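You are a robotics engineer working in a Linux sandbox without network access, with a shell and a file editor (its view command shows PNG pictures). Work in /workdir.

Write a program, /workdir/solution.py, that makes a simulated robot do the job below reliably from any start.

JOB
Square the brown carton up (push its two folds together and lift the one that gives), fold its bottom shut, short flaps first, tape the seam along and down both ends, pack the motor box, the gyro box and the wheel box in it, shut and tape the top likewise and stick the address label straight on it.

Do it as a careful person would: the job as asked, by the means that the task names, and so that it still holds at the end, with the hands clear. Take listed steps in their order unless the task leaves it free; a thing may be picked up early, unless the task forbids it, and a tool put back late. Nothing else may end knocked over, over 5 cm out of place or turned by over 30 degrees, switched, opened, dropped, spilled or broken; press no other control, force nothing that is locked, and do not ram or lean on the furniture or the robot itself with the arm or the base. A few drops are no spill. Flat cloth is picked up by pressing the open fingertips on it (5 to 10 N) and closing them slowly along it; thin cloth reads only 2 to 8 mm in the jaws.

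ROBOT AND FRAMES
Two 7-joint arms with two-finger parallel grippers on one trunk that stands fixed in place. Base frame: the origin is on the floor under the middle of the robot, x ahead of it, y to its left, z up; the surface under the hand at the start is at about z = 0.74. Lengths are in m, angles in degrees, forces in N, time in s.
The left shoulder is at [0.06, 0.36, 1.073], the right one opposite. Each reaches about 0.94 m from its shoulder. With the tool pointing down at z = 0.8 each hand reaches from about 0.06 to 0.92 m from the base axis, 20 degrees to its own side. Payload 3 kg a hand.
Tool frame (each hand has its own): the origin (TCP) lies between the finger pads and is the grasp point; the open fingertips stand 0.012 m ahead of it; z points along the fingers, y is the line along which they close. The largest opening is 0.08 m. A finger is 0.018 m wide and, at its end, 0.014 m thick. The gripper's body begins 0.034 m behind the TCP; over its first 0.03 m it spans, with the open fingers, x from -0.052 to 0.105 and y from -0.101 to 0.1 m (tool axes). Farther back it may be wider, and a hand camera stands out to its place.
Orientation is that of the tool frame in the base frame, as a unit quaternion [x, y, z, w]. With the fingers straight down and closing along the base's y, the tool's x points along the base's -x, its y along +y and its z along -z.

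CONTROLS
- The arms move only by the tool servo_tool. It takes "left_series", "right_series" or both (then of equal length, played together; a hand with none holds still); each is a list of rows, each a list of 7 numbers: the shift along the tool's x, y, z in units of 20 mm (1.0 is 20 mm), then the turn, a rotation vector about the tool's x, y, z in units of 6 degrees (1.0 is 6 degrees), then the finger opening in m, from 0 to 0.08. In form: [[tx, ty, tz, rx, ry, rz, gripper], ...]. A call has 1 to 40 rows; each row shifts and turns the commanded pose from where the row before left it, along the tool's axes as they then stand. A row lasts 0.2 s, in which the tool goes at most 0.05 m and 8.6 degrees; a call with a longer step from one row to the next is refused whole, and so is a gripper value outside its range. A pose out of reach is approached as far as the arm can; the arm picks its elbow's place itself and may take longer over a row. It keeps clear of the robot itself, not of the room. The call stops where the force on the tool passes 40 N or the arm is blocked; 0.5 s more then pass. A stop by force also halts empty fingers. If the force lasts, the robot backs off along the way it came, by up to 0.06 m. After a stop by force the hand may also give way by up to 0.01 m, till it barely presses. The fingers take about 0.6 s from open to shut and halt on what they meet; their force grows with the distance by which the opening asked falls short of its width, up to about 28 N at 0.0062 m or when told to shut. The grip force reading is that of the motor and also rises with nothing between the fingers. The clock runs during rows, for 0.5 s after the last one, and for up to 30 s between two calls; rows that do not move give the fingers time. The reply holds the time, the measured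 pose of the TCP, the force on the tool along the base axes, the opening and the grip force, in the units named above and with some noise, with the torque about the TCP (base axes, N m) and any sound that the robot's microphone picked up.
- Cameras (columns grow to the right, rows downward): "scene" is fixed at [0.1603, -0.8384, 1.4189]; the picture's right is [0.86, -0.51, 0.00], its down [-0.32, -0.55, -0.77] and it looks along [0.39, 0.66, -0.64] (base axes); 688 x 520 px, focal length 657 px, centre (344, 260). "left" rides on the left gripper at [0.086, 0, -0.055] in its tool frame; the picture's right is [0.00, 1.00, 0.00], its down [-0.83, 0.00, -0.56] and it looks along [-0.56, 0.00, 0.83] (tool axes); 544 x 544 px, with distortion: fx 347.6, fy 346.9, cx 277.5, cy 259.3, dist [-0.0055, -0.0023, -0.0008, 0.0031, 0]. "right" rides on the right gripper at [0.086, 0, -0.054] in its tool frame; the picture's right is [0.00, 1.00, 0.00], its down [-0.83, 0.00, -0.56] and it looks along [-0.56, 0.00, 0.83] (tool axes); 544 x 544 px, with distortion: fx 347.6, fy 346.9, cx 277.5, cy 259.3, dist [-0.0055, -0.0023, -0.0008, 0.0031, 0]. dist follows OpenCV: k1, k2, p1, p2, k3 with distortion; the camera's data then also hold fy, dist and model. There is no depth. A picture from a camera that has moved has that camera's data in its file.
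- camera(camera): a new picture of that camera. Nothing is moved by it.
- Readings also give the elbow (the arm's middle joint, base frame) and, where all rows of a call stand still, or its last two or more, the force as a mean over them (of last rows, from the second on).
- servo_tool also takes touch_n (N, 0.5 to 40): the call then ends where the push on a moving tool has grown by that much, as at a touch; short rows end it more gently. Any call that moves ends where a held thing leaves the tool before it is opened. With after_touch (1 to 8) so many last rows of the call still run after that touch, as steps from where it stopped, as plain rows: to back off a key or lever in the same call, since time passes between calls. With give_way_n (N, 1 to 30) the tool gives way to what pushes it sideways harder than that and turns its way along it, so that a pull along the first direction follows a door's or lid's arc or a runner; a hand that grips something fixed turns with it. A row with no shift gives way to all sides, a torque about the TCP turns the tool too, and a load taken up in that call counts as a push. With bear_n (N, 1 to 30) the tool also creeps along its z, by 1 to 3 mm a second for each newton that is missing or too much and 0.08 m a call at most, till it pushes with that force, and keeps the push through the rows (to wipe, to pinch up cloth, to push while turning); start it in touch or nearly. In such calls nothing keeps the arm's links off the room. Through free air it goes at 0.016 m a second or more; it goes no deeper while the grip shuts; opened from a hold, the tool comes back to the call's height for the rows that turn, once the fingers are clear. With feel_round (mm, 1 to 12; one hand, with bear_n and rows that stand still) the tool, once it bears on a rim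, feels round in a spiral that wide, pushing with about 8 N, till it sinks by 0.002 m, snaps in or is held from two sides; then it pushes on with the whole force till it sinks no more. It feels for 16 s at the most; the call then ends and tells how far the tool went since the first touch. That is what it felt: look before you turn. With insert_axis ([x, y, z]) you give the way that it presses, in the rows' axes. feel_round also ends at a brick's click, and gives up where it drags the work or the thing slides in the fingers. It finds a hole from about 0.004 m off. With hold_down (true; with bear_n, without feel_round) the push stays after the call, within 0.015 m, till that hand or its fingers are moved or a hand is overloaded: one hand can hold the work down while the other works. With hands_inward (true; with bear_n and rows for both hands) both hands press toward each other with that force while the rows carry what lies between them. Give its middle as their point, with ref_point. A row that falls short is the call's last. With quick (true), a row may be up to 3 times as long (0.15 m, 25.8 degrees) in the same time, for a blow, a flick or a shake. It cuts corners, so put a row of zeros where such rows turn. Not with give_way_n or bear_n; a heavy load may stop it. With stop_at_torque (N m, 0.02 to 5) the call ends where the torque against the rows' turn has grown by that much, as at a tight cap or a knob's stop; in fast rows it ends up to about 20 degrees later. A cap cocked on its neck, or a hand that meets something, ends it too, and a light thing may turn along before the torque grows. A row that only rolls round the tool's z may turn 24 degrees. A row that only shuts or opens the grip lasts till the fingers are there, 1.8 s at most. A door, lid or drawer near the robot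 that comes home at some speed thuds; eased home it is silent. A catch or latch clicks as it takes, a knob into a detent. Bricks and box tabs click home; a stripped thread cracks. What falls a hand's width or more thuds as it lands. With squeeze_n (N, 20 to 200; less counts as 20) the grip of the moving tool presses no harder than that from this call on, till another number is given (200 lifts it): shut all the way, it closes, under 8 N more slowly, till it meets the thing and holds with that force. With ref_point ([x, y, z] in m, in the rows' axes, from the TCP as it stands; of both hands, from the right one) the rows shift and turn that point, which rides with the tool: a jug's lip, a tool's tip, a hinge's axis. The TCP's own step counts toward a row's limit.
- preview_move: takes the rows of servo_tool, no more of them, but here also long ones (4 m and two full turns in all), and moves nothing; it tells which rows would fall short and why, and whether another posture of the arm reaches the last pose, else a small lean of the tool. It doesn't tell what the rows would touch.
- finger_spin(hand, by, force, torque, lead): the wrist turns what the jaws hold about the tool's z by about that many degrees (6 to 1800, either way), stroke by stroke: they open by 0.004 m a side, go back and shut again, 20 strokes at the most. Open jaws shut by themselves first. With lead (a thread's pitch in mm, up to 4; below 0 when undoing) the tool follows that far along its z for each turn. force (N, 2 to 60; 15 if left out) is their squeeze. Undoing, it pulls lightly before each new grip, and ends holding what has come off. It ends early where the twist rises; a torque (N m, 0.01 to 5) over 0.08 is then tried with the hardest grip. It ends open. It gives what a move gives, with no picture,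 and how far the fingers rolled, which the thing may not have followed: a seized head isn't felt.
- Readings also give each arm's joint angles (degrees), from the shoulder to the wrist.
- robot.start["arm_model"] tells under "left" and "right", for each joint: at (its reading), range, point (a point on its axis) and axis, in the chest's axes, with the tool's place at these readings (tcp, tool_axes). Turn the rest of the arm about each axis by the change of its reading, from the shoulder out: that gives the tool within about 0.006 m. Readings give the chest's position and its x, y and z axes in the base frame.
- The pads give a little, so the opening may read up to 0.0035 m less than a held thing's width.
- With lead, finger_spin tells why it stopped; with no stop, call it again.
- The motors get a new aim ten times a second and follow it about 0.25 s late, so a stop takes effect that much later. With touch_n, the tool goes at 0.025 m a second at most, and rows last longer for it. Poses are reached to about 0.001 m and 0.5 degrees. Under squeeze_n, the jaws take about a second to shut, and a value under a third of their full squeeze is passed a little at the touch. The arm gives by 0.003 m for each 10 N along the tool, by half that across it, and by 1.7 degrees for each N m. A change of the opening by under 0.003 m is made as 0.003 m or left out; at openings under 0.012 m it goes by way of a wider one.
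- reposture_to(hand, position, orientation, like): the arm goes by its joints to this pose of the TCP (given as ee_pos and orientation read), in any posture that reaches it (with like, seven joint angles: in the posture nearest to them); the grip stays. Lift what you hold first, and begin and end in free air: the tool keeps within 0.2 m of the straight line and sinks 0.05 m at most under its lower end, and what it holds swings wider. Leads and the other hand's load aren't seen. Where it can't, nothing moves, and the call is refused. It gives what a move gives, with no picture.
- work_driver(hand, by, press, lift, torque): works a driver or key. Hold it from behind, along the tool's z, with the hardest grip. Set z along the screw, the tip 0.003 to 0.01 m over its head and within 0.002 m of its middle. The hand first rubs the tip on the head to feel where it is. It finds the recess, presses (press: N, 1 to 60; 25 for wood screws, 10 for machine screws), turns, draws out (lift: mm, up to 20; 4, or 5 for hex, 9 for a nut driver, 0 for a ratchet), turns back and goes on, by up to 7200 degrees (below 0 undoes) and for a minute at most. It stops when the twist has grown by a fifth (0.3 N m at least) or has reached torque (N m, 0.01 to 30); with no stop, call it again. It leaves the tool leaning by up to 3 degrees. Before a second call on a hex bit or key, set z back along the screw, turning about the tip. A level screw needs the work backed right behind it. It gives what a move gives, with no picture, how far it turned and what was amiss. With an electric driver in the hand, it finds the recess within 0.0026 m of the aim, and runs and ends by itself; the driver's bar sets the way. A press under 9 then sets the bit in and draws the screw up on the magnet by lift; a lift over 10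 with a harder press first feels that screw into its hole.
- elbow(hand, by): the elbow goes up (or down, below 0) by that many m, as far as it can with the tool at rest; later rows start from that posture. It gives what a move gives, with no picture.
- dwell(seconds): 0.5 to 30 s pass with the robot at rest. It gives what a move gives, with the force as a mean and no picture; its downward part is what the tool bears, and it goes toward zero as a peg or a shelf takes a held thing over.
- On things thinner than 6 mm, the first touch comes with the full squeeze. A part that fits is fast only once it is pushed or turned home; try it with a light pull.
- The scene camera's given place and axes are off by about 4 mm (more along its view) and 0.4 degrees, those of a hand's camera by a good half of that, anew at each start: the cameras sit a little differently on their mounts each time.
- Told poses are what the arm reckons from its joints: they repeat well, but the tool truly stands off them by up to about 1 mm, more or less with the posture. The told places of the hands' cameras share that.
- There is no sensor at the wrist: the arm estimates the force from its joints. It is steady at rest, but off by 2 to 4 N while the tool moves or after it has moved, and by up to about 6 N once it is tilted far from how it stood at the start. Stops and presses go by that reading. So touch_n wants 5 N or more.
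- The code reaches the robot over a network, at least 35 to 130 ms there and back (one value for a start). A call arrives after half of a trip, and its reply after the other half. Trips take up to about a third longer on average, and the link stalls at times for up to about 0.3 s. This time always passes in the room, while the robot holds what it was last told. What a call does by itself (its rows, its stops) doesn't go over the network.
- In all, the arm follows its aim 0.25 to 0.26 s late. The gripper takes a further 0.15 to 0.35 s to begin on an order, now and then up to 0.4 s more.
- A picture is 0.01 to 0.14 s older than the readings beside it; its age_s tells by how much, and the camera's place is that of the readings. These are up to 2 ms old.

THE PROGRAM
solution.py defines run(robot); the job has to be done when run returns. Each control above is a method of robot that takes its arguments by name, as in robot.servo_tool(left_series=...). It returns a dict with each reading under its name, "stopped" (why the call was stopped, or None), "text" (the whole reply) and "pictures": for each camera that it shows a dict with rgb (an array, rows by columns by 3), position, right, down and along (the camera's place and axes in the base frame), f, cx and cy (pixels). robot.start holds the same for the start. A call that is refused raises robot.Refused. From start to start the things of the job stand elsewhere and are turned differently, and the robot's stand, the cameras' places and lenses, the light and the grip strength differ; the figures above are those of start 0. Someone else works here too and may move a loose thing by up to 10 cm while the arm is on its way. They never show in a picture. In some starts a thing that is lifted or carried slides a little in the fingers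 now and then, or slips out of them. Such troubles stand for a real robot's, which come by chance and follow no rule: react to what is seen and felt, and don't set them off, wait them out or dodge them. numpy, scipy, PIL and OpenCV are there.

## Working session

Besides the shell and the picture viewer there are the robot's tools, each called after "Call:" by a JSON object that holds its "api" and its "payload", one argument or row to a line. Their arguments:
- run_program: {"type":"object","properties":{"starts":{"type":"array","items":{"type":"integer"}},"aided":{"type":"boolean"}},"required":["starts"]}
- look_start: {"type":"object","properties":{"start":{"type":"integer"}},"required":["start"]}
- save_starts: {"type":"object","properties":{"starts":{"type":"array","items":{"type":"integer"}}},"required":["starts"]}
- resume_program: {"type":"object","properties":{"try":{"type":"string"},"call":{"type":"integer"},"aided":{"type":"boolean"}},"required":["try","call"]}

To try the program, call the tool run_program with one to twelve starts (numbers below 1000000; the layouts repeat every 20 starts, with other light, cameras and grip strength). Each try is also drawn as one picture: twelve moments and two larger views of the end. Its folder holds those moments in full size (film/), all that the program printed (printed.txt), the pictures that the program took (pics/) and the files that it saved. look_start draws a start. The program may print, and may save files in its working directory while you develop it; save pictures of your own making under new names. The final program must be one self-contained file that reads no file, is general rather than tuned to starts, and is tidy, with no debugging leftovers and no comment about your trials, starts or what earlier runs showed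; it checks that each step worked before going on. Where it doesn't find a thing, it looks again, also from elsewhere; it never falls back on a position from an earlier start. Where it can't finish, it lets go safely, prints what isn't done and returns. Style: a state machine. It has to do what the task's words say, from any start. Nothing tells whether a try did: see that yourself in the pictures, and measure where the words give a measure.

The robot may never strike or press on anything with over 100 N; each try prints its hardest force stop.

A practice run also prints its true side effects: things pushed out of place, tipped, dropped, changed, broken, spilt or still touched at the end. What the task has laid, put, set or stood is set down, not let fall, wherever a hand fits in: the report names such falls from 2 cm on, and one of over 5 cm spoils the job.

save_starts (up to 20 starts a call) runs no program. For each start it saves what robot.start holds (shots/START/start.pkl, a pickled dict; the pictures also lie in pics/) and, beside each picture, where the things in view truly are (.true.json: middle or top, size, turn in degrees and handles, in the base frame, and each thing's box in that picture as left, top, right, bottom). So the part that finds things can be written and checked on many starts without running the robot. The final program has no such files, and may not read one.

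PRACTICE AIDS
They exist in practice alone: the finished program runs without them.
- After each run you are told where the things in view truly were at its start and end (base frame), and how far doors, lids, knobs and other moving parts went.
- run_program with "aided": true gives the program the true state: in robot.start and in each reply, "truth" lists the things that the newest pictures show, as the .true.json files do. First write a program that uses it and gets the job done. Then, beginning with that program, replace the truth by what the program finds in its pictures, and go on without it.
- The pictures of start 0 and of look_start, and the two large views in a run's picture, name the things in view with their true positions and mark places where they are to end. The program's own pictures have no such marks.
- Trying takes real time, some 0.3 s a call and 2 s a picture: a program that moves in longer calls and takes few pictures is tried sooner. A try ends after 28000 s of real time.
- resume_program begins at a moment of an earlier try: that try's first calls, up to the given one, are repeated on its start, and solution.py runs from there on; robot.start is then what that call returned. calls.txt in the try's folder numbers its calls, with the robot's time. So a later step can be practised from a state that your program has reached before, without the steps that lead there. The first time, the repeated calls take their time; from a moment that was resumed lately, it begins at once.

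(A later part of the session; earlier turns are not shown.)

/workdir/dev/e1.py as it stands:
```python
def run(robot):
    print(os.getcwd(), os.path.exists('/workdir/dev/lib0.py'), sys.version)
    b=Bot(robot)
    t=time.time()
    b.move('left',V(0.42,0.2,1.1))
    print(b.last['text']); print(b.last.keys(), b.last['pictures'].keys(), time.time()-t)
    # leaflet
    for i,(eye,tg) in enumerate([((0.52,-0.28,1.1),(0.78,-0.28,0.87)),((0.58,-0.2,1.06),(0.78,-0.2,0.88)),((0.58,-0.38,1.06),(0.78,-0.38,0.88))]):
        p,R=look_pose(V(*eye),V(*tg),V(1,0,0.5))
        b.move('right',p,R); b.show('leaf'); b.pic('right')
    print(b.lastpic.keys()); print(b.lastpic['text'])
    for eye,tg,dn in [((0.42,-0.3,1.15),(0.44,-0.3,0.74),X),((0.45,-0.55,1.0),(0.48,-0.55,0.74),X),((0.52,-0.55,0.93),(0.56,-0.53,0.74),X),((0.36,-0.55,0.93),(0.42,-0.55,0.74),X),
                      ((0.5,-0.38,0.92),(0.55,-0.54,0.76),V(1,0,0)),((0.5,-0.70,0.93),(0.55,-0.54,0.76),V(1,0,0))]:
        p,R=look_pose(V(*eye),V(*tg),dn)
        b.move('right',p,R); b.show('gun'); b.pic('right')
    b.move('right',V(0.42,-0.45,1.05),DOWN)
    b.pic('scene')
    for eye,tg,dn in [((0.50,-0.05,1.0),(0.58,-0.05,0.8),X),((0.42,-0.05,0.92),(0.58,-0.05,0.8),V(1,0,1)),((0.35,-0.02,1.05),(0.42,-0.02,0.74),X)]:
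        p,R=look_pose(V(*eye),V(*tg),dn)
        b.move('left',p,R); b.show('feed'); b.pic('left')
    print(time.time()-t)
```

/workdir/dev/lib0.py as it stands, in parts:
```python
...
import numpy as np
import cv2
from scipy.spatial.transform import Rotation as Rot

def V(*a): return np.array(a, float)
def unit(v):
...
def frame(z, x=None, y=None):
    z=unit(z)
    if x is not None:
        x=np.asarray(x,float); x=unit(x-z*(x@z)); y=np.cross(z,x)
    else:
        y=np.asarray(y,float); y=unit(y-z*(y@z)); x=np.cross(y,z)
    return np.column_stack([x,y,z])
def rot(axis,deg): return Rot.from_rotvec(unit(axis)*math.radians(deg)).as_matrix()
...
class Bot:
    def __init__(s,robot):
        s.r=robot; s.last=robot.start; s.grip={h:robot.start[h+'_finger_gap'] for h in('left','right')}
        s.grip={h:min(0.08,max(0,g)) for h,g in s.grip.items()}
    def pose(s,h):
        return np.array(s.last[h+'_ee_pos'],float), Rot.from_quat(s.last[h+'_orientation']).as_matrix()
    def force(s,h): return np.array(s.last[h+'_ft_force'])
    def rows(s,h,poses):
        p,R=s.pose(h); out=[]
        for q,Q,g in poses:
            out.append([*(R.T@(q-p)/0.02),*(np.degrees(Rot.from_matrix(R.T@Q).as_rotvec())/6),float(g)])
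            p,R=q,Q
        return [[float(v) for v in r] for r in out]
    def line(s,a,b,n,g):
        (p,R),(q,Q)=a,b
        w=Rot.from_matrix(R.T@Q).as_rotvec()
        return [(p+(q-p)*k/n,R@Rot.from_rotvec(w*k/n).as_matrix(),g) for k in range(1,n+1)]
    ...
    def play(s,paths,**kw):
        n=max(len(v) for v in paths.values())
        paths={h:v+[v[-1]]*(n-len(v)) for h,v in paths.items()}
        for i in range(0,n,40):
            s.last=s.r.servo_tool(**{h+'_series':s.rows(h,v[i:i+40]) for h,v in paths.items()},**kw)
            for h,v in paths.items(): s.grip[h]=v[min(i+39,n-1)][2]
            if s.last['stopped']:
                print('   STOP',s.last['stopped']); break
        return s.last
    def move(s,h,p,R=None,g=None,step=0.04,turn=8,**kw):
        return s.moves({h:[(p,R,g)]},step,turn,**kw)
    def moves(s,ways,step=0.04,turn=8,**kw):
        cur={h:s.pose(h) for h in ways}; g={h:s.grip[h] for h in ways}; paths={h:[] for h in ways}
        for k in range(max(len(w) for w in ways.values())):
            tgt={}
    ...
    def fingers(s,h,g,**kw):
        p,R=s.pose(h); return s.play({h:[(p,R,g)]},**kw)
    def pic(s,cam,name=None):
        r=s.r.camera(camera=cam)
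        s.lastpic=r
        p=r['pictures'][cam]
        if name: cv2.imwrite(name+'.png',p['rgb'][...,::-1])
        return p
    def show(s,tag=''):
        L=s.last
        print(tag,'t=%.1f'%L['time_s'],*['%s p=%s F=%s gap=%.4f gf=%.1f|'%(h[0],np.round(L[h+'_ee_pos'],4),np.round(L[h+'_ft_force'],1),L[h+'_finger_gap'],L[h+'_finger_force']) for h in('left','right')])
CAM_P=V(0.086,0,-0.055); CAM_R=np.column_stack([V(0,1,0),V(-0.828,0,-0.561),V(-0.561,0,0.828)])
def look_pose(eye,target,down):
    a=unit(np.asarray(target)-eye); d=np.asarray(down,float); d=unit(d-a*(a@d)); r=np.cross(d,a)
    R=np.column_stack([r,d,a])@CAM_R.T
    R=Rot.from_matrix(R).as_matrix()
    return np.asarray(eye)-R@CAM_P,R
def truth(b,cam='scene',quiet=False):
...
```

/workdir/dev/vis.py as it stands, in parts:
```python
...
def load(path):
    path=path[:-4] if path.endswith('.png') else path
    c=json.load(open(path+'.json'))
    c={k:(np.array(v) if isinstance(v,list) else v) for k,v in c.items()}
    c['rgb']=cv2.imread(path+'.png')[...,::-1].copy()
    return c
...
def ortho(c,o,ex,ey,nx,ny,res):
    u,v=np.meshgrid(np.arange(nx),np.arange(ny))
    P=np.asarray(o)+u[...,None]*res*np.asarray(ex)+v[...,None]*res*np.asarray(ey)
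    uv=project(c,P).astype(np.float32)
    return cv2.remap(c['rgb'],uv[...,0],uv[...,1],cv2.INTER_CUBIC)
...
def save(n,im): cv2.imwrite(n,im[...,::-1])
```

```bash
cd /workdir && python3 - <<'EOF'
s=open('dev/lib0.py').read()
s=s.replace("""        s.grip={h:min(0.08,max(0,g)) for h,g in s.grip.items()}
    def pose(s,h):
""","""        s.grip={h:min(0.08,max(0,g)) for h,g in s.grip.items()}
        s.sync()
    def sync(s,hs=('left','right')):
        if not hasattr(s,'cmd'): s.cmd={}
        for h in hs: s.cmd[h]=s.meas(h)
    def pose(s,h): return s.cmd[h]
    def repost(s,h,p,R,like=None):
        kw={} if like is None else {'like':[float(v) for v in like]}
        s.last=s.r.reposture_to(hand=h,position=[float(v) for v in p],orientation=[float(v) for v in Rot.from_matrix(R).as_quat()],**kw); s.cmd[h]=(np.asarray(p,float),R)
        if s.last['stopped']: print('   STOP',s.last['stopped']); s.sync()
    def meas(s,h):
""")
s=s.replace("""            for h,v in paths.items(): s.grip[h]=v[min(i+39,n-1)][2]
            if s.last['stopped']:
                print('   STOP',s.last['stopped']); break
""","""            for h,v in paths.items():
                s.grip[h]=v[min(i+39,n-1)][2]; s.cmd[h]=v[min(i+39,n-1)][:2]
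            if s.last['stopped']:
                print('   STOP',s.last['stopped'][:110]); s.sync(paths if 'changed by' in s.last['stopped'] else ('left','right')); break
            for h in paths:
                e=s.meas(h)[0]-s.cmd[h][0]
                if np.linalg.norm(e)>0.004+0.0005*np.linalg.norm(s.force(h)): print('   OFF',h,np.round(e,4),[l for l in s.last['text'].split('\\n') if ':' not in l[:40]])
""")
s=s.replace("import cv2\n","import cv2\nnp.set_printoptions(suppress=True,linewidth=200)\n")
open('dev/lib0.py','w').write(s)
EOF
cat > dev/e3.py <<'EOF'
def run(robot):
    b=Bot(robot)
    o=V(0.498,-0.112,0.74); ex=rot(Z,-95)@X; ey=np.cross(Z,ex)
    P=lambda s,h,w=0:o+ex*s+Z*h+ey*w
    def tool(d,tilt): # leaning back from push direction d; camera inside
        z=-Z*math.cos(math.radians(tilt))+d*math.sin(math.radians(tilt))
        return frame(z,x=d)
    K=V(0.009,0,0.012)
    def tcp(corner,R): return corner-R@K
    RL=tool(ex,7); RR=tool(-ex,20)
    pl=tcp(P(-0.102,0.008),RL); pr=tcp(P(0.24,0.012),RR)
    b.moves({'left':[(pl+0.1*Z,RL,0.04)],'right':[(pr+0.1*Z,RR,0.04)]}); b.show('above')
    b.moves({'left':[(pl,RL,0.04)],'right':[(pr,RR,0.04)]},step=0.02); b.show('down')
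    for h in('left','right'):
        p,R=b.pose(h); b.move(h,p-0.015*Z,R,step=0.002,touch_n=6); b.show('table'); p,R=b.meas(h); print('corner',p+R@K-o, (p+R@V(-0.009,0,0.012)-o)[2])
    b.move('left',b.pose('left')[0]-0.001*Z)
    pr=tcp(P(0.24,0.0082),RR)
    b.move('right',pr,RR)
    b.move('right',pr-ex*0.02,RR,step=0.005); b.show('near')
    for k in range(4):
        p,R=b.pose('right')
        b.move('right',p-ex*0.004,R,step=0.002); b.show('push')
        truth(b,'left')
    for k in range(6):
        p,R=b.pose('right')
        b.move('right',p+Z*0.003-ex*0.0003*k,R,step=0.001); b.show('lift')
        truth(b,'left')
    truth(b,'right')
EOF
cat dev/lib0.py dev/e3.py > solution.py
```

```text
(no output)
```

Call:
{"api": "run_program", "payload": {
  "starts": [6],
  "aided": true
}}

```text
start 6: the program ran to its end; ended at 24 s after 28 calls; force stops 0; side effects: parcel is still touched; parcel right is still touched; parcel back is still touched; parcel left is still touched; picture: runs/007_start6/film.png
truly, at the start (base frame, m): brown carton middle [0.498, -0.112, 0.742], turned -95.0 degrees; motor box middle [0.377, 0.095, 0.758], turned -157.0 degrees; brown carton inside top [0.46, -0.108, 0.811], turned -95.0 degrees; gyro box middle [0.496, 0.084, 0.753], turned 31.0 degrees; wheel box middle [0.512, 0.195, 0.755], turned -133.0 degrees; address label middle [0.63, 0.109, 0.815], turned -59.0 degrees; label feeder middle [0.663, 0.128, 0.777], turned -59.0 degrees; brown carton back wall middle [0.486, -0.246, 0.75], turned to 178.0 degrees (shut 90.0, open 0.0); brown carton right wall middle [0.483, -0.274, 0.744], turned to 2.0 degrees (shut 90.0, open 0.0); brown carton back bottom flap middle [0.407, -0.238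, 0.75], turned to 0.0 degrees (shut 90.0, open 0.0); brown carton right bottom flap middle [0.408, -0.266, 0.744], turned to -0.0 degrees (shut 90.0, open 0.0); brown carton back top flap middle [0.564, -0.253, 0.75], turned to 0.0 degrees (shut 90.0, open 0.0); brown carton right top flap middle [0.558, -0.28, 0.744], turned to -0.0 degrees (shut 90.0, open 0.0); brown carton front bottom flap middle [0.42, -0.104, 0.742], turned to 0.0 degrees (shut 90.0, open 0.0); brown carton left wall middle [0.501, -0.084, 0.748], turned to 2.0 degrees (shut 90.0, open 0.0); brown carton front top flap middle [0.577, -0.119, 0.742], turned to 0.0 degrees (shut 90.0, open 0.0)
truly, at the end (base frame, m): motor box middle [0.377, 0.095, 0.758], turned -157.0 degrees; brown carton inside top [0.461, -0.091, 0.811], turned -95.0 degrees; gyro box middle [0.496, 0.084, 0.753], turned 31.0 degrees; address label middle [0.63, 0.109, 0.815], turned -59.0 degrees; brown carton left wall middle [0.502, -0.066, 0.758], turned to 10.5 degrees (shut 90.0, open 0.0); brown carton left top flap middle [0.577, -0.072, 0.758], turned to 0.0 degrees (shut 90.0, open 0.0); brown carton back wall middle [0.488, -0.227, 0.77], turned to 169.5 degrees (shut 90.0, open 0.0); brown carton left bottom flap middle [0.427, -0.059, 0.758], turned to 0.0 degrees (shut 90.0, open 0.0); brown carton back top flap middle [0.567, -0.234, 0.77], turned to 0.0 degrees (shut 90.0, open 0.0); brown carton back bottom flap middle [0.41, -0.22, 0.77], turned to 0.0 degrees (shut 90.0, open 0.0); brown carton front bottom flap middle [0.421, -0.088, 0.742], turned to 0.0 degrees (shut 90.0, open 0.0); red tape gun middle [0.59, -0.449, 0.769], turned -9.0 degrees; label feeder middle [0.663, 0.128, 0.777], turned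 -59.0 degrees; carton leaflet middle [0.874, -0.14, 0.873], turned -90.0 degrees
truly, parts that move: brown carton back wall turns from 90 (shut) to 0 (open) degrees: 178 at the start, 169.5 to 178 on the way, 169.5 at the end; brown carton right wall turns from 90 (shut) to 0 (open) degrees: 2 at the start, 2 to 10.5 on the way, 10.5 at the end; brown carton back bottom flap turns from 90 (shut) to 0 (open) degrees: 0 at the start, 0 to 0 on the way, 0 at the end; brown carton right bottom flap turns from 90 (shut) to 0 (open) degrees: -0 at the start, -0 to -0 on the way, -0 at the end; brown carton back top flap turns from 90 (shut) to 0 (open) degrees: 0 at the start, 0 to 0 on the way, 0 at the end; brown carton right top flap turns from 90 (shut) to 0 (open) degrees: -0 at the start, -0 to -0 on the way, -0 at the end; brown carton front bottom flap turns from 90 (shut) to 0 (open) degrees: 0 at the start, 0 to 0 on the way, 0 at the end; brown carton left wall turns from 90 (shut) to 0 (open) degrees: 2 at the start, 2 to 10.5 on the way, 10.5 at the end
0 l p=[0.5085 0.0014 0.7534] F=[2.3 4.2 3.8] gap=0.0402 gf=0.1| r p=[ 0.4768 -0.3451  0.7566] F=[-1.  -5.2 -1.4] gap=0.0402 gf=0.0|
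push t=12.0 l p=[0.5089 0.0033 0.7532] F=[2.  8.3 5.4] gap=0.0402 gf=0.0| r p=[ 0.4779 -0.3429  0.7571] F=[-1.8 -9.6 -1.3] gap=0.0402 gf=0.1|
   truth lw=2 rw=2 ltf=0 bw=178 lbf=0 rtf=-0 rbf=-0 ftf=0 fbf=0 btf=0 bbf=0
push t=13.1 l p=[0.5095 0.0049 0.753 ] F=[ 2.3 12.3  5.8] gap=0.0402 gf=0.0| r p=[ 0.4778 -0.3405  0.7571] F=[ -2.2 -14.8  -1.6] gap=0.0402 gf=0.1|
   truth lw=2.2 rw=2.2 ltf=0 bw=177.8 lbf=0 rtf=-0 rbf=-0 ftf=0 fbf=0 btf=0 bbf=0
push t=14.1 l p=[0.5097 0.0067 0.7532] F=[ 2.3 15.3  6.1] gap=0.0402 gf=0.1| r p=[ 0.4783 -0.3389  0.7568] F=[ -3.3 -19.6  -0.4] gap=0.0402 gf=0.0|
   truth lw=2 rw=2 ltf=0 bw=178 lbf=0 rtf=-0 rbf=-0 ftf=0 btf=0 fbf=0 bbf=0
push t=15.2 l p=[0.5104 0.0087 0.7531] F=[ 3.3 20.   7.2] gap=0.0402 gf=0.0| r p=[ 0.4785 -0.3366  0.7571] F=[ -2.9 -23.7  -0.3] gap=0.0402 gf=0.1|
   truth lw=2.1 rw=2.1 ltf=0 bw=177.9 lbf=0 rtf=-0 rbf=-0 ftf=0 btf=0 fbf=0 bbf=0
lift t=16.5 l p=[0.5104 0.0088 0.7531] F=[ 3.4 20.1  7. ] gap=0.0402 gf=0.1| r p=[ 0.4785 -0.3366  0.7597] F=[ -2.5 -23.7  -0.9] gap=0.0402 gf=0.2|
   truth lw=3.3 rw=3.3 ltf=0 bw=176.7 lbf=0 rtf=-0 rbf=-0 ftf=0 btf=0 fbf=0 bbf=0
lift t=17.9 l p=[0.5104 0.0089 0.7531] F=[ 3.2 20.4  7.1] gap=0.0402 gf=0.1| r p=[ 0.4786 -0.336   0.7629] F=[ -2.1 -24.2  -0.6] gap=0.0402 gf=0.1|
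   truth lw=4.6 rw=4.6 ltf=0 bw=175.4 lbf=0 rtf=-0 rbf=-0 ftf=0 btf=0 fbf=0 bbf=0
lift t=19.4 l p=[0.5104 0.0089 0.7531] F=[ 3.3 20.4  7. ] gap=0.0402 gf=0.0| r p=[ 0.4788 -0.3358  0.7659] F=[ -2.6 -23.7  -0.5] gap=0.0402 gf=0.0|
   truth lw=5.9 rw=5.9 ltf=0 bw=174.1 lbf=0 rtf=-0 rbf=-0 ftf=0 btf=0 fbf=0 bbf=0
lift t=20.9 l p=[0.5104 0.009  0.7531] F=[ 3.1 20.7  7.5] gap=0.0402 gf=0.1| r p=[ 0.4788 -0.3353  0.7702] F=[ -2.4 -23.9   0.5] gap=0.0402 gf=0.1|
   truth lw=7.7 rw=7.7 ltf=0 bw=172.3 lbf=0 rtf=-0 rbf=-0 ftf=0 btf=0 fbf=0 bbf=0
lift t=22.4 l p=[0.5104 0.0091 0.7531] F=[ 3.3 20.9  7.2] gap=0.0402 gf=0.1| r p=[ 0.4789 -0.335   0.7728] F=[ -3.  -25.1   1.2] gap=0.0402 gf=0.0|
   truth lw=8.8 rw=8.8 ltf=0 bw=171.2 lbf=0 rtf=-0 rbf=-0 ftf=0 btf=0 fbf=0 bbf=0
lift t=23.8 l p=[0.5105 0.0095 0.7529] F=[ 2.9 21.5  7.9] gap=0.0402 gf=0.0| r p=[ 0.4795 -0.3336  0.7767] F=[ -4.2 -25.9   1.2] gap=0.0402 gf=0.0|
   truth lw=10.5 rw=10.5 ltf=0 bw=169.5 lbf=0 rtf=-0 rbf=-0 ftf=0 btf=0 bbf=0 fbf=0
   truth lw=10.5 rw=10.5 ltf=0 bw=169.5 lbf=0 rtf=-0 rbf=-0 ftf=0 btf=0 bbf=0 fbf=0
```

```bash
cd /workdir && head -8 runs/007_start6/printed.txt | cut -c1-200
cat > dev/e3.py <<'EOF'
def run(robot):
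    b=Bot(robot)
    o=V(0.498,-0.112,0.74); ex=rot(Z,-95)@X; ey=np.cross(Z,ex)
    P=lambda s,h,w=0:o+ex*s+Z*h+ey*w
    def tool(d,tilt,s): # leaning back from push direction d; camera inside s=1
        z=-Z*math.cos(math.radians(tilt))+d*math.sin(math.radians(tilt))
        return frame(z,x=d*s)
    KL=V(-0.009,0,0.012); KR=V(0.009,0,0.012)
    RL=tool(ex,7,-1); RR=tool(-ex,20,1)
    pl=P(-0.102,0.003)-RL@KL; pr=P(0.24,0.0082)-RR@KR
    b.moves({'left':[(pl+0.1*Z,RL,0.04)],'right':[(pr+0.1*Z,RR,0.04)]}); b.show('above')
    b.moves({'left':[(pl+0.005*Z,RL,0.04)],'right':[(pr,RR,0.04)]},step=0.02); b.show('down')
    for h in('left',):
        p,R=b.pose(h); b.move(h,p-0.015*Z,R,step=0.002,touch_n=6); b.show('table')
    b.move('left',b.pose('left')[0]-0.001*Z)
    b.move('right',pr-ex*0.02,RR,step=0.005); b.show('near')
    b.move('right',pr-ex*0.034,RR,step=0.002); b.show('push')
    p0=b.pose('right')[0]
    last=2
    for a in [10,20,30,40,50]:
        way=[]
        for t in np.arange(last+2,a+0.1,2):
            d=0.135*(ex*(math.cos(math.radians(t))-1)+Z*(math.sin(math.radians(t))-0.035))+ex*0.008*min(1,max(0,(t-10)/20))
            way.append((p0+d,RR,None))
        last=a
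        b.moves({'right':way}); b.show('a=%d'%a); truth(b,'left')
    truth(b)
    for k in range(8):
        p,R=b.pose('right')
        b.move('right',p+ex*0.006,R,step=0.003); b.show('off'); truth(b,'left')
    b.move('right',p+ex*0.03+Z*0.05,R,step=0.01); b.show('off'); truth(b,'left')
    robot.dwell(seconds=3); truth(b)
EOF
cat dev/lib0.py dev/e3.py > solution.py
```

```text
above t=3.2 l p=[0.5079 0.0001 0.8593] F=[0.  0.8 1.1] gap=0.0402 gf=0.1| r p=[ 0.475  -0.3639  0.8606] F=[-1.3 -0.1  1. ] gap=0.0402 gf=0.1|
down t=4.8 l p=[ 0.5075 -0.0004  0.7589] F=[ 1.2 -0.1  1.7] gap=0.0402 gf=0.0| r p=[ 0.4751 -0.3636  0.7608] F=[-1.  -0.2  0.1] gap=0.0402 gf=0.1|
   STOP stopped in row 6 (left hand): the force on the tool changed by as much as was asked; the commanded pose now li
table t=6.5 l p=[ 0.5077 -0.0003  0.7534] F=[2.  0.1 1.2] gap=0.0402 gf=0.0| r p=[ 0.4751 -0.3635  0.7604] F=[-1.  -0.2 -0.2] gap=0.0402 gf=0.1|
corner [0.00881536 0.10131661 0.002611  ] 0.0003749821472506243
   STOP stopped in row 5 (right hand): the force on the tool changed by as much as was asked; the commanded pose now l
table t=8.1 l p=[ 0.5077 -0.0004  0.7534] F=[2.  0.2 1.1] gap=0.0402 gf=0.0| r p=[ 0.4755 -0.3634  0.7546] F=[-1.2 -0.9  0.7] gap=0.0402 gf=0.0|
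corner [-0.02147008 -0.23885079  0.00644791] 0.0002297730420565136
```

Call:
{"api": "run_program", "payload": {
  "starts": [6],
  "aided": true
}}

```text
start 6: the program ran to its end; ended at 33 s after 37 calls; force stops 0; side effects: none; picture: runs/008_start6/film.png
truly, at the start (base frame, m): brown carton middle [0.498, -0.112, 0.742], turned -95.0 degrees; motor box middle [0.377, 0.095, 0.758], turned -157.0 degrees; brown carton inside top [0.46, -0.108, 0.811], turned -95.0 degrees; gyro box middle [0.496, 0.084, 0.753], turned 31.0 degrees; wheel box middle [0.512, 0.195, 0.755], turned -133.0 degrees; address label middle [0.63, 0.109, 0.815], turned -59.0 degrees; label feeder middle [0.663, 0.128, 0.777], turned -59.0 degrees; brown carton back wall middle [0.486, -0.246, 0.75], turned to 178.0 degrees (shut 90.0, open 0.0); brown carton right wall middle [0.483, -0.274, 0.744], turned to 2.0 degrees (shut 90.0, open 0.0); brown carton back bottom flap middle [0.407, -0.238, 0.75], turned to 0.0 degrees (shut 90.0, open 0.0); brown carton right bottom flap middle [0.408, -0.266, 0.744], turned to -0.0 degrees (shut 90.0, open 0.0); brown carton back top flap middle [0.564, -0.253, 0.75], turned to 0.0 degrees (shut 90.0, open 0.0); brown carton right top flap middle [0.558, -0.28, 0.744], turned to -0.0 degrees (shut 90.0, open 0.0); brown carton front bottom flap middle [0.42, -0.104, 0.742], turned to 0.0 degrees (shut 90.0, open 0.0); brown carton left wall middle [0.501, -0.084, 0.748], turned to 2.0 degrees (shut 90.0, open 0.0); brown carton front top flap middle [0.577, -0.119, 0.742], turned to 0.0 degrees (shut 90.0, open 0.0)
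truly, at the end (base frame, m): brown carton middle [0.498, -0.106, 0.742], turned -95.0 degrees; motor box middle [0.377, 0.095, 0.758], turned -157.0 degrees; gyro box middle [0.496, 0.084, 0.753], turned 31.0 degrees; address label middle [0.63, 0.109, 0.815], turned -59.0 degrees; brown carton left wall middle [0.501, -0.075, 0.766], turned to 17.5 degrees (shut 90.0, open 0.0); brown carton left top flap middle [0.575, -0.081, 0.766], turned to 0.0 degrees (shut 90.0, open 0.0); brown carton left bottom flap middle [0.426, -0.068, 0.766], turned to 0.0 degrees (shut 90.0, open 0.0); brown carton front top flap middle [0.577, -0.112, 0.742], turned to 0.0 degrees (shut 90.0, open 0.0); brown carton front bottom flap middle [0.419, -0.099, 0.742], turned to 0.0 degrees (shut 90.0, open 0.0); brown carton right wall middle [0.484, -0.265, 0.762], turned to 17.5 degrees (shut 90.0, open 0.0); brown carton back wall middle [0.487, -0.234, 0.786], turned to 162.5 degrees (shut 90.0, open 0.0); brown carton right bottom flap middle [0.409, -0.259, 0.762], turned to -0.0 degrees (shut 90.0, open 0.0); brown carton right top flap middle [0.559, -0.271, 0.762], turned to -0.0 degrees (shut 90.0, open 0.0); brown carton back bottom flap middle [0.408, -0.227, 0.786], turned to 0.0 degrees (shut 90.0, open 0.0); brown carton back top flap middle [0.566, -0.241, 0.786], turned to 0.0 degrees (shut 90.0, open 0.0); label feeder middle [0.663, 0.128, 0.777], turned -59.0 degrees
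truly, parts that move: brown carton back wall turns from 90 (shut) to 0 (open) degrees: 178 at the start, 128.1 to 178 on the way, 162.5 at the end; brown carton right wall turns from 90 (shut) to 0 (open) degrees: 2 at the start, 2 to 51.9 on the way, 17.5 at the end; brown carton back bottom flap turns from 90 (shut) to 0 (open) degrees: 0 at the start, 0 to 0 on the way, 0 at the end; brown carton right bottom flap turns from 90 (shut) to 0 (open) degrees: -0 at the start, -0 to -0 on the way, -0 at the end; brown carton back top flap turns from 90 (shut) to 0 (open) degrees: 0 at the start, 0 to 0 on the way, 0 at the end; brown carton right top flap turns from 90 (shut) to 0 (open) degrees: -0 at the start, -0 to -0 on the way, -0 at the end; brown carton front bottom flap turns from 90 (shut) to 0 (open) degrees: 0 at the start, 0 to 0 on the way, 0 at the end; brown carton left wall turns from 90 (shut) to 0 (open) degrees: 2 at the start, 2 to 51.9 on the way, 17.5 at the end
-0 ftf=0 bbf=0 btf=0 fbf=0 | C [0.499, -0.101, 0.742] yaw -95.0 tilt 0
off t=19.8 l p=[0.5087 0.0023 0.753 ] F=[0.5 8.5 5.2] gap=0.0398 gf=0.1| r p=[ 0.4816 -0.2965  0.8562] F=[-1.2 -4.1  1.2] gap=0.0402 gf=0.6|
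   truth lw=50.8 ltf=0 lbf=0 bw=129.2 rbf=-0 ftf=0 bbf=0 btf=0 fbf=0 | C [0.499, -0.104, 0.742] yaw -95.0 tilt 0
off t=20.9 l p=[0.5083 0.0008 0.7533] F=[1.1 4.3 4.2] gap=0.0402 gf=0.1| r p=[ 0.481  -0.3017  0.8551] F=[-1.6 -2.5 -0.8] gap=0.0402 gf=0.0|
   truth lw=48.2 ltf=0 lbf=0 bw=131.8 rbf=-0 ftf=0 bbf=0 btf=0 fbf=0 | C [0.498, -0.105, 0.743] yaw -95.0 tilt 0
off t=22.0 l p=[0.5082 0.0007 0.7533] F=[0.7 4.3 4.9] gap=0.0402 gf=0.1| r p=[ 0.4803 -0.3071  0.8545] F=[-1.6 -1.3 -0.8] gap=0.0402 gf=0.1|
   truth lw=43.2 ltf=0 lbf=0 bw=136.8 rbf=-0 ftf=0 bbf=0 fbf=0 btf=0 | C [0.498, -0.105, 0.745] yaw -95.0 tilt 2
off t=23.1 l p=[0.508  0.0004 0.7533] F=[1.1 3.9 4.9] gap=0.0402 gf=0.1| r p=[ 0.48   -0.3131  0.8553] F=[-1.5 -1.5 -1.7] gap=0.0402 gf=0.1|
   truth lw=37.5 ltf=0 lbf=0 bw=142.5 rbf=-0 ftf=0 fbf=0 bbf=0 btf=0 | C [0.498, -0.106, 0.748] yaw -95.0 tilt 4
off t=24.1 l p=[ 0.508  -0.0002  0.7533] F=[0.3 2.8 4.5] gap=0.0402 gf=0.1| r p=[ 0.4795 -0.3187  0.8552] F=[-1.6 -0.2 -1.6] gap=0.0402 gf=0.0|
   truth lw=17.5 ltf=0 lbf=0 bw=162.5 rbf=-0 ftf=0 fbf=0 bbf=0 btf=0 | C [0.498, -0.106, 0.742] yaw -95.0 tilt 0
off t=25.2 l p=[ 0.508  -0.0002  0.7533] F=[0.6 2.5 4. ] gap=0.0402 gf=0.1| r p=[ 0.4784 -0.3246  0.8542] F=[-1.2 -0.7 -1.3] gap=0.0402 gf=0.1|
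   truth lw=17.5 ltf=0 lbf=0 bw=162.5 ftf=0 rbf=-0 fbf=0 bbf=0 btf=0 | C [0.498, -0.106, 0.742] yaw -95.0 tilt 0
off t=26.3 l p=[ 0.508  -0.0003  0.7533] F=[0.2 2.6 4.6] gap=0.0402 gf=0.0| r p=[ 0.4785 -0.3303  0.8544] F=[-1.9 -0.6 -0.7] gap=0.0402 gf=0.1|
   truth lw=17.5 ltf=0 lbf=0 bw=162.5 ftf=0 fbf=0 rbf=-0 bbf=0 btf=0 | C [0.498, -0.106, 0.742] yaw -95.0 tilt 0
off t=27.4 l p=[ 0.508  -0.0003  0.7533] F=[0.3 3.  4.6] gap=0.0402 gf=0.0| r p=[ 0.4781 -0.336   0.8546] F=[-1.5  0.3 -0.2] gap=0.0402 gf=0.1|
   truth lw=17.5 ltf=0 lbf=0 bw=162.5 ftf=0 fbf=0 rbf=-0 bbf=0 btf=0 | C [0.498, -0.106, 0.742] yaw -95.0 tilt 0
off t=29.2 l p=[ 0.5078 -0.0004  0.7533] F=[0.3 2.1 3.4] gap=0.0402 gf=0.2| r p=[ 0.4752 -0.3601  0.9044] F=[-1.  -0.7 -0.3] gap=0.0402 gf=0.1|
   truth lw=17.5 ltf=0 lbf=0 ftf=0 fbf=0 bw=162.5 rbf=-0 bbf=0 btf=0 | C [0.498, -0.106, 0.742] yaw -95.0 tilt 0
   truth lw=17.5 ltf=0 lbf=0 ftf=0 fbf=0 rw=17.5 bw=162.5 rbf=-0 rtf=-0 bbf=0 btf=0 | C [0.498, -0.106, 0.742] yaw -95.0 tilt 0
```

```bash
cd /workdir && grep -A1 "^a=" runs/008_start6/printed.txt | cut -c1-170 | sed 's/gap=[0-9.]* gf=[0-9.]*//g'
cat > dev/maps.py <<'EOF'
import sys,pickle; sys.path.insert(0,'dev')
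from vis import *
ims=[]
for s in range(20):
    d=pickle.load(open(f'shots/{s}/start.pkl','rb'))
    res=0.0025
    im=ortho(d['pictures']['scene'],(1.0,0.4,0.74),(0,-1,0),(-1,0,0),440,340,res)
    for y in np.arange(-0.6,0.41,0.2):
        u=int((0.4-y)/res); cv2.line(im,(u,0),(u,340),(0,200,255) if abs(y)>0.01 else (255,0,0),1)
    for x in np.arange(0.2,1.0,0.2):
        v=int((1-x)/res); cv2.line(im,(0,v),(440,v),(0,200,255),1); cv2.putText(im,'%.1f'%x,(0,v),0,0.4,(255,255,0),1)
    cv2.putText(im,str(s),(10,30),0,1,(255,255,0),2)
    ims.append(im)
save('tmp/m.png',np.vstack([np.hstack(ims[k*5:k*5+5]) for k in range(4)]))
EOF
python3 dev/maps.py
```

```text
a=10 t=12.0 l p=[0.5107 0.0077 0.753 ] F=[ 1.4 20.7  5.8] | r p=[ 0.4788 -0.3355  0.7765] F=[ -2.2 -20.5   0.7] |
   truth lw=10.4 rw=10.4 ltf=0 bw=169.6 lbf=0 rbf=-0 rtf=-0 ftf=0 fbf=0 bbf=0 btf=0 | C [0.5, -0.097, 0.742] yaw -95.0 tilt 0
a=20 t=13.7 l p=[0.5102 0.007  0.7532] F=[ 1.2 19.   4.9] | r p=[ 0.4792 -0.3301  0.7996] F=[ -3.3 -13.9   1.1] |
   truth lw=20.7 rw=20.7 ltf=0 lbf=0 bw=159.3 rbf=-0 rtf=-0 ftf=0 bbf=0 fbf=0 btf=0 | C [0.5, -0.098, 0.742] yaw -95.0 tilt 0
a=30 t=15.4 l p=[0.5096 0.005  0.753 ] F=[ 0.  14.7  5.8] | r p=[ 0.4795 -0.3227  0.8202] F=[-1.1 -8.2  1.1] |
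   truth lw=30.6 rw=30.5 ltf=0 lbf=0 bw=149.5 rbf=-0 rtf=-0 ftf=0 bbf=0 fbf=0 btf=0 | C [0.499, -0.1, 0.742] yaw -95.0 tilt 0
a=40 t=17.0 l p=[0.5096 0.0048 0.753 ] F=[ 0.  14.1  5.4] | r p=[ 0.4811 -0.3092  0.8403] F=[-1.3 -8.6  2.1] |
   truth lw=41.1 rw=41.1 ltf=0 lbf=0 bw=138.9 rbf=-0 rtf=-0 ftf=0 bbf=0 fbf=0 btf=0 | C [0.499, -0.101, 0.742] yaw -95.0 tilt 0
a=50 t=18.7 l p=[0.5096 0.0048 0.753 ] F=[ 0.1 14.   5.4] | r p=[ 0.4828 -0.2916  0.8577] F=[-1.9 -9.7  5.8] |
   truth lw=51.9 rw=51.9 ltf=0 lbf=0 bw=128.1 rbf=-0 rtf=-0 ftf=0 bbf=0 btf=0 fbf=0 | C [0.499, -0.101, 0.742] yaw -95.0 tilt 0
```

View /workdir/tmp/m.png

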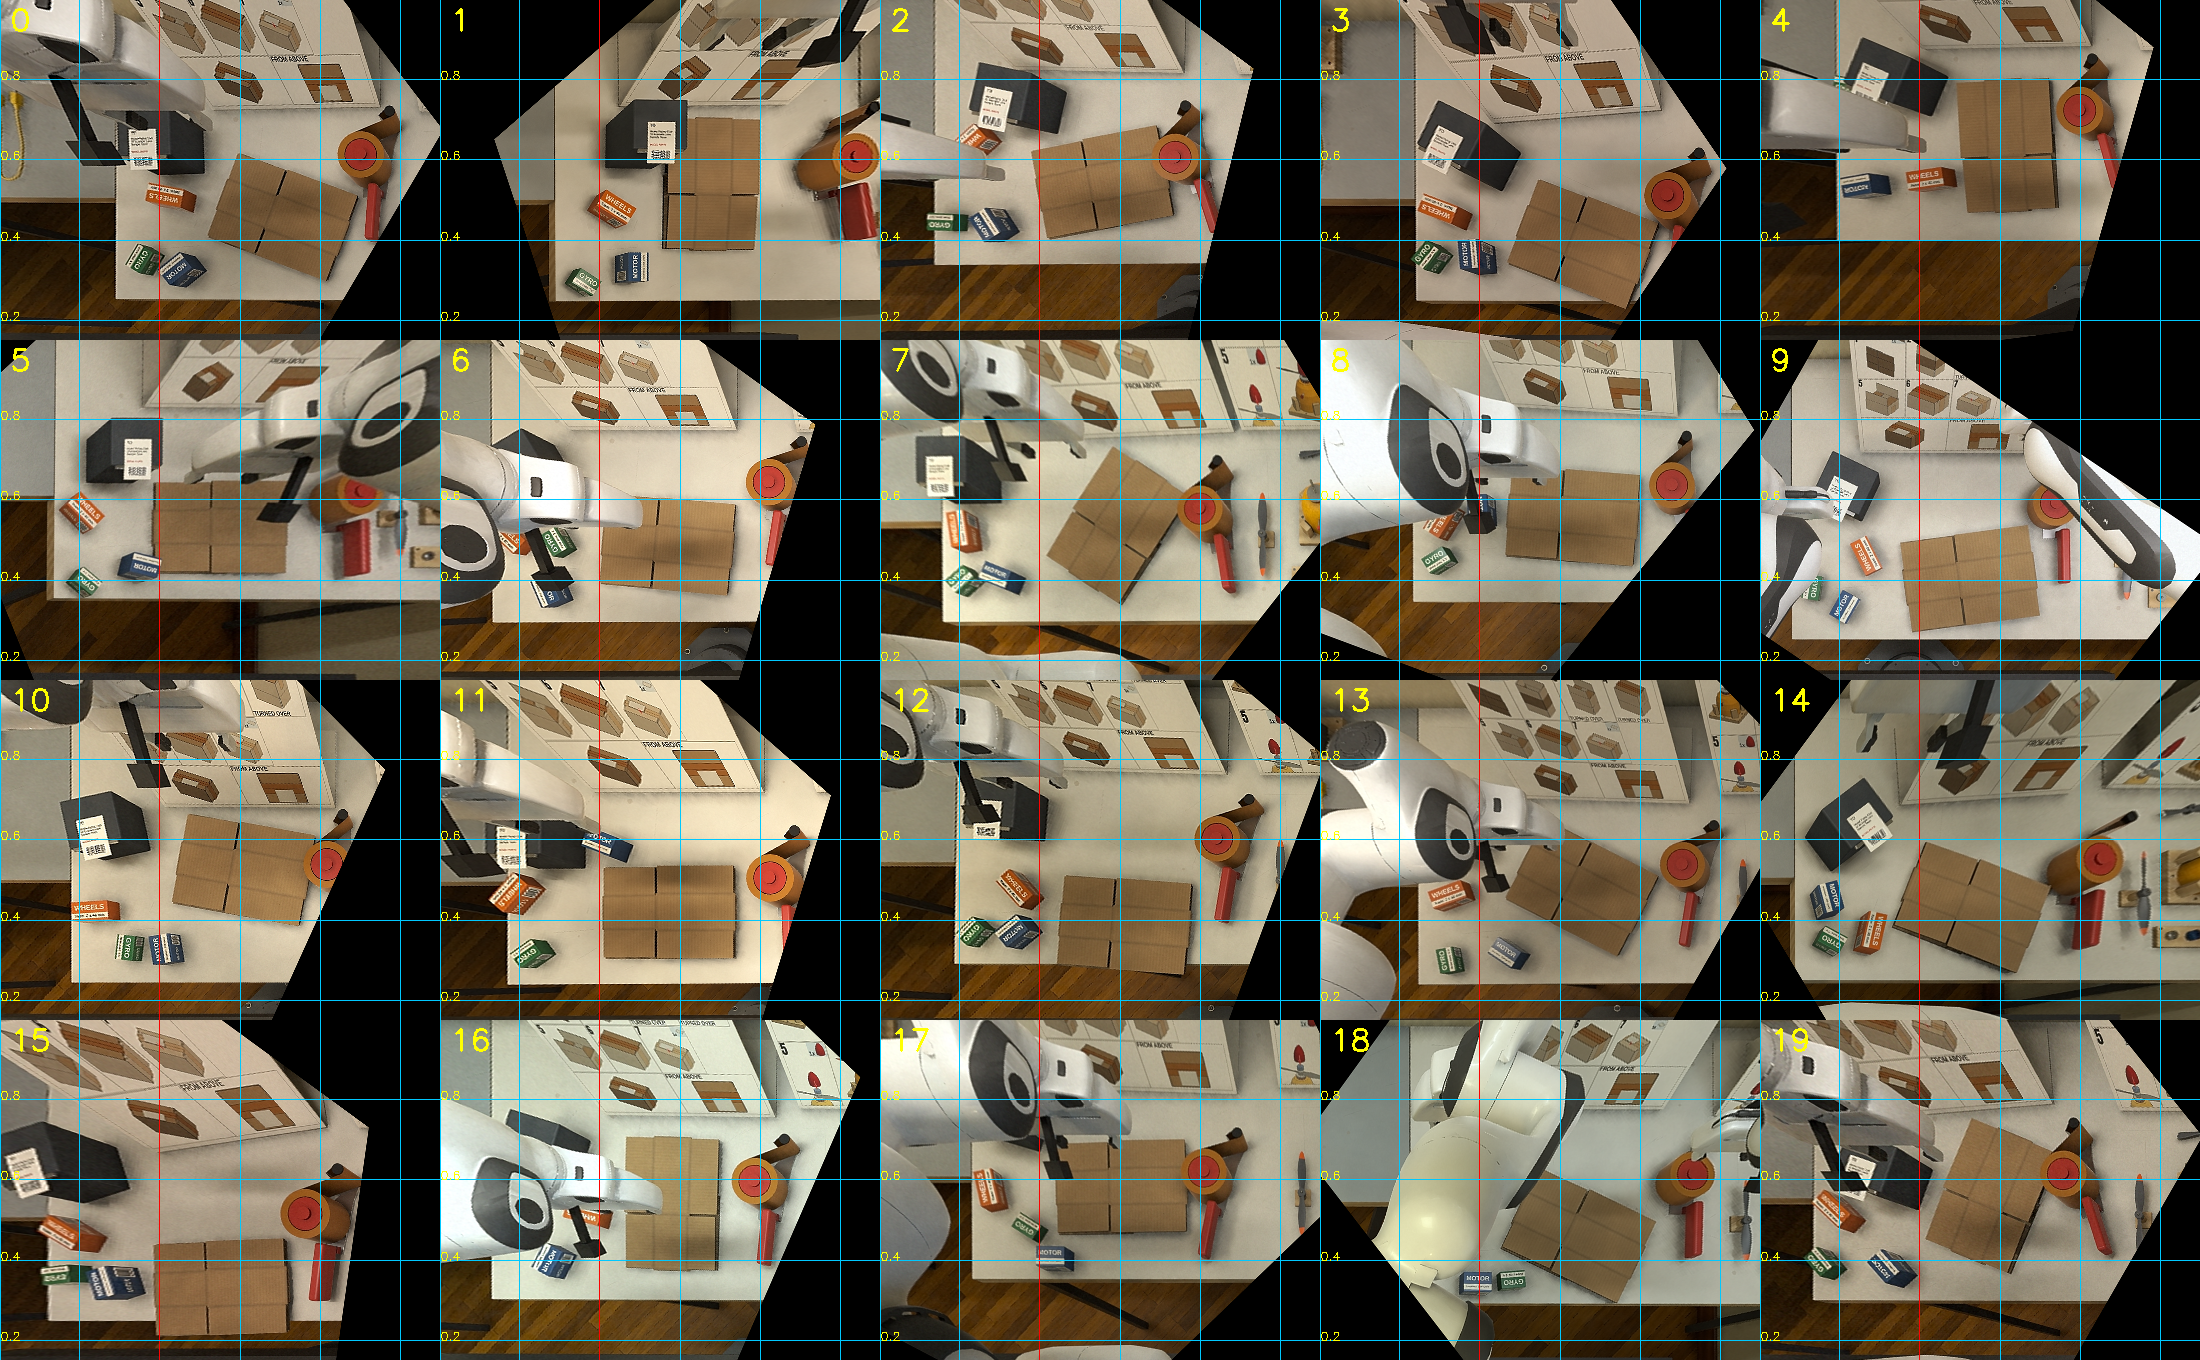

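```bash
cd /workdir && python3 - <<'EOF'
s=open('dev/lib0.py').read()
s=s.replace("def V(*a)","""_log=open('log.txt','w')
import builtins
def print(*a,**k): builtins.print(*a,file=_log,flush=True)
def V(*a)""")
s=s.replace("""    def show(s,tag=''):
        L=s.last
        print(tag,'t=%.1f'%L['time_s'],*['%s p=%s F=%s gap=%.4f gf=%.1f|'%(h[0],np.round(L[h+'_ee_pos'],4),np.round(L[h+'_ft_force'],1),L[h+'_finger_gap'],L[h+'_finger_force']) for h in('left','right')])
""","""    def show(s,tag='',hs='lr'):
        L=s.last
        f=lambda v,n:' '.join('%.*f'%(n,x) for x in v)
        print(tag,'t=%.0f'%L['time_s'],*['%s[%s] F[%s] M[%s] g%.1f|'%(h[0],f(L[h+'_ee_pos'],4),f(L[h+'_ft_force'],1),f(L[h+'_ft_torque'],2),1000*L[h+'_finger_gap']) for h in('left','right') if h[0] in hs],*[k+str(L[k]) for k in L if 'sound' in k or 'hear' in k])
""")
s+='''
def thing(b,name,cam):
    b.pic(cam)
    for t in b.lastpic.get('truth',[]):
        if name in t['name']: print('   ',{k:v for k,v in t.items() if k!='box'})
'''
open('dev/lib0.py','w').write(s)
EOF
cat > dev/e4.py <<'EOF'
ROLLER=V(0.194,-0.033,0.0)
G2T=np.diag([-1.,1,-1])
def gunR(a,m=-X):  # lean a: handle backward positive
    u=-Z*math.cos(math.radians(a))+m*math.sin(math.radians(a)); v=-Z*math.sin(math.radians(a))-m*math.cos(math.radians(a))
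    return np.column_stack([u,v,np.cross(u,v)])
def run(robot):
    b=Bot(robot)
    Rg=rot(Z,-9); g=V(0.551,-0.476,0.769)-Rg@V(0.0523,0.0173,0)
    R=Rg@G2T
    b.moves({'right':[(g+0.1*Z,R,0.05)],'left':[(V(0.5,0.2,1.05),None,None)]})
    b.move('right',g,R,step=0.02)
    b.fingers('right',0); b.show('grip','r')
    b.move('right',g+0.1*Z,R,step=0.02); b.show('lift','r'); thing(b,'gun','scene')
    def at(c,a):
        G=gunR(a); return c-G@ROLLER,G@G2T,None
    c=V(0.68,-0.2,0.752)
    b.moves({'right':[(g+0.25*Z,R,None),at(c+0.05*Z,0)]}); b.show('up','r'); thing(b,'gun','scene')
    print(b.last['right_joint angles'])
    p,Rl=look_pose(V(0.56,-0.02,0.86),V(0.64,-0.2,0.78),V(0,-1,1))
    b.moves({'left':[(p+0.12*Z,Rl,None),(p,Rl,None)]}); thing(b,'gun','left')
    b.moves({'right':[at(c+0.015*Z,0)]})
    b.moves({'right':[at(c-0.015*Z,0)]},step=0.003,touch_n=6); b.show('touch','r')
    p,R=b.pose('right'); b.move('right',p-0.003*Z); b.show('press','r'); thing(b,'gun','left')
    for k in range(5):
        p,R=b.pose('right'); b.move('right',p-0.02*X,step=0.005); b.show('roll','r')
        if k%2==0: thing(b,'gun','left')
    for k in range(3):
        p,R=b.pose('right'); b.move('right',p+0.01*Z-0.005*X,step=0.005); b.show('raise','r')
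    thing(b,'gun','left'); thing(b,'tape','scene')
EOF
cat dev/lib0.py dev/e4.py > solution.py
```

```text
(no output)
```

Call:
{"api": "run_program", "payload": {
  "starts": [12],
  "aided": true
}}

```text
start 12: the program ran to its end; ended at 28 s after 26 calls; force stops 0; side effects: parcel gun is still touched; picture: runs/009_start12/film.png
truly, at the start (base frame, m): motor box middle [0.374, 0.034, 0.758], turned 130.0 degrees; brown carton inside top [0.362, -0.146, 0.811], turned -94.0 degrees; gyro box middle [0.375, 0.146, 0.753], turned 137.0 degrees; wheel box middle [0.479, 0.035, 0.755], turned -137.0 degrees; address label middle [0.621, 0.048, 0.815], turned -94.0 degrees; label feeder middle [0.659, 0.045, 0.777], turned -94.0 degrees; brown carton back top flap middle [0.47, -0.29, 0.75], turned to 0.0 degrees (shut 90.0, open 0.0); brown carton right top flap middle [0.464, -0.317, 0.744], turned to -0.0 degrees (shut 90.0, open 0.0); red tape gun middle [0.551, -0.476, 0.769], turned -9.0 degrees; brown carton back wall middle [0.391, -0.284, 0.75], turned to 178.0 degrees (shut 90.0, open 0.0); brown carton right wall middle [0.389, -0.312, 0.744], turned to 2.0 degrees (shut 90.0, open 0.0); brown carton front top flap middle [0.48, -0.155, 0.742], turned to 0.0 degrees (shut 90.0, open 0.0); brown carton left top flap middle [0.478, -0.127, 0.748], turned to 0.0 degrees (shut 90.0, open 0.0); carton leaflet middle [0.875, -0.258, 0.873], turned -91.0 degrees; brown carton left wall middle [0.403, -0.122, 0.748], turned to 2.0 degrees (shut 90.0, open 0.0); brown carton back bottom flap middle [0.312, -0.278, 0.75], turned to 0.0 degrees (shut 90.0, open 0.0)
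truly, at the end (base frame, m): motor box middle [0.374, 0.034, 0.758], turned 130.0 degrees; brown carton inside top [0.362, -0.146, 0.811], turned -94.0 degrees; gyro box middle [0.375, 0.146, 0.753], turned 137.0 degrees; wheel box middle [0.479, 0.035, 0.755], turned -137.0 degrees; red tape gun middle [0.615, -0.2, 0.92], turned 98.0 degrees; brown carton left top flap middle [0.478, -0.127, 0.748], turned to 0.0 degrees (shut 90.0, open 0.0); brown carton front top flap middle [0.48, -0.155, 0.742], turned to 0.0 degrees (shut 90.0, open 0.0); label feeder middle [0.659, 0.045, 0.777], turned -94.0 degrees; brown carton left wall middle [0.403, -0.122, 0.748], turned to 2.0 degrees (shut 90.0, open 0.0); brown carton back top flap middle [0.47, -0.29, 0.75], turned to 0.0 degrees (shut 90.0, open 0.0); brown carton right top flap middle [0.464, -0.317, 0.744], turned to -0.0 degrees (shut 90.0, open 0.0); brown carton back wall middle [0.391, -0.284, 0.75], turned to 178.0 degrees (shut 90.0, open 0.0); brown carton left bottom flap middle [0.328, -0.116, 0.748], turned to 0.0 degrees (shut 90.0, open 0.0); brown carton front bottom flap middle [0.322, -0.143, 0.742], turned to 0.0 degrees (shut 90.0, open 0.0); brown carton right wall middle [0.389, -0.312, 0.744], turned to 2.0 degrees (shut 90.0, open 0.0); carton leaflet middle [0.875, -0.258, 0.873], turned -91.0 degrees
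truly, parts that move: brown carton back top flap turns from 90 (shut) to 0 (open) degrees: 0 at the start, 0 to 0 on the way, 0 at the end; brown carton right top flap turns from 90 (shut) to 0 (open) degrees: -0 at the start, -0 to -0 on the way, -0 at the end; brown carton back wall turns from 90 (shut) to 0 (open) degrees: 178 at the start, 178 to 178 on the way, 178 at the end; brown carton right wall turns from 90 (shut) to 0 (open) degrees: 2 at the start, 2 to 2 on the way, 2 at the end; brown carton front top flap turns from 90 (shut) to 0 (open) degrees: 0 at the start, 0 to 0 on the way, 0 at the end; brown carton left top flap turns from 90 (shut) to 0 (open) degrees: 0 at the start, 0 to 0 on the way, 0 at the end; brown carton left wall turns from 90 (shut) to 0 (open) degrees: 2 at the start, 2 to 2 on the way, 2 at the end; brown carton back bottom flap turns from 90 (shut) to 0 (open) degrees: 0 at the start, 0 to 0 on the way, 0 at the end
```

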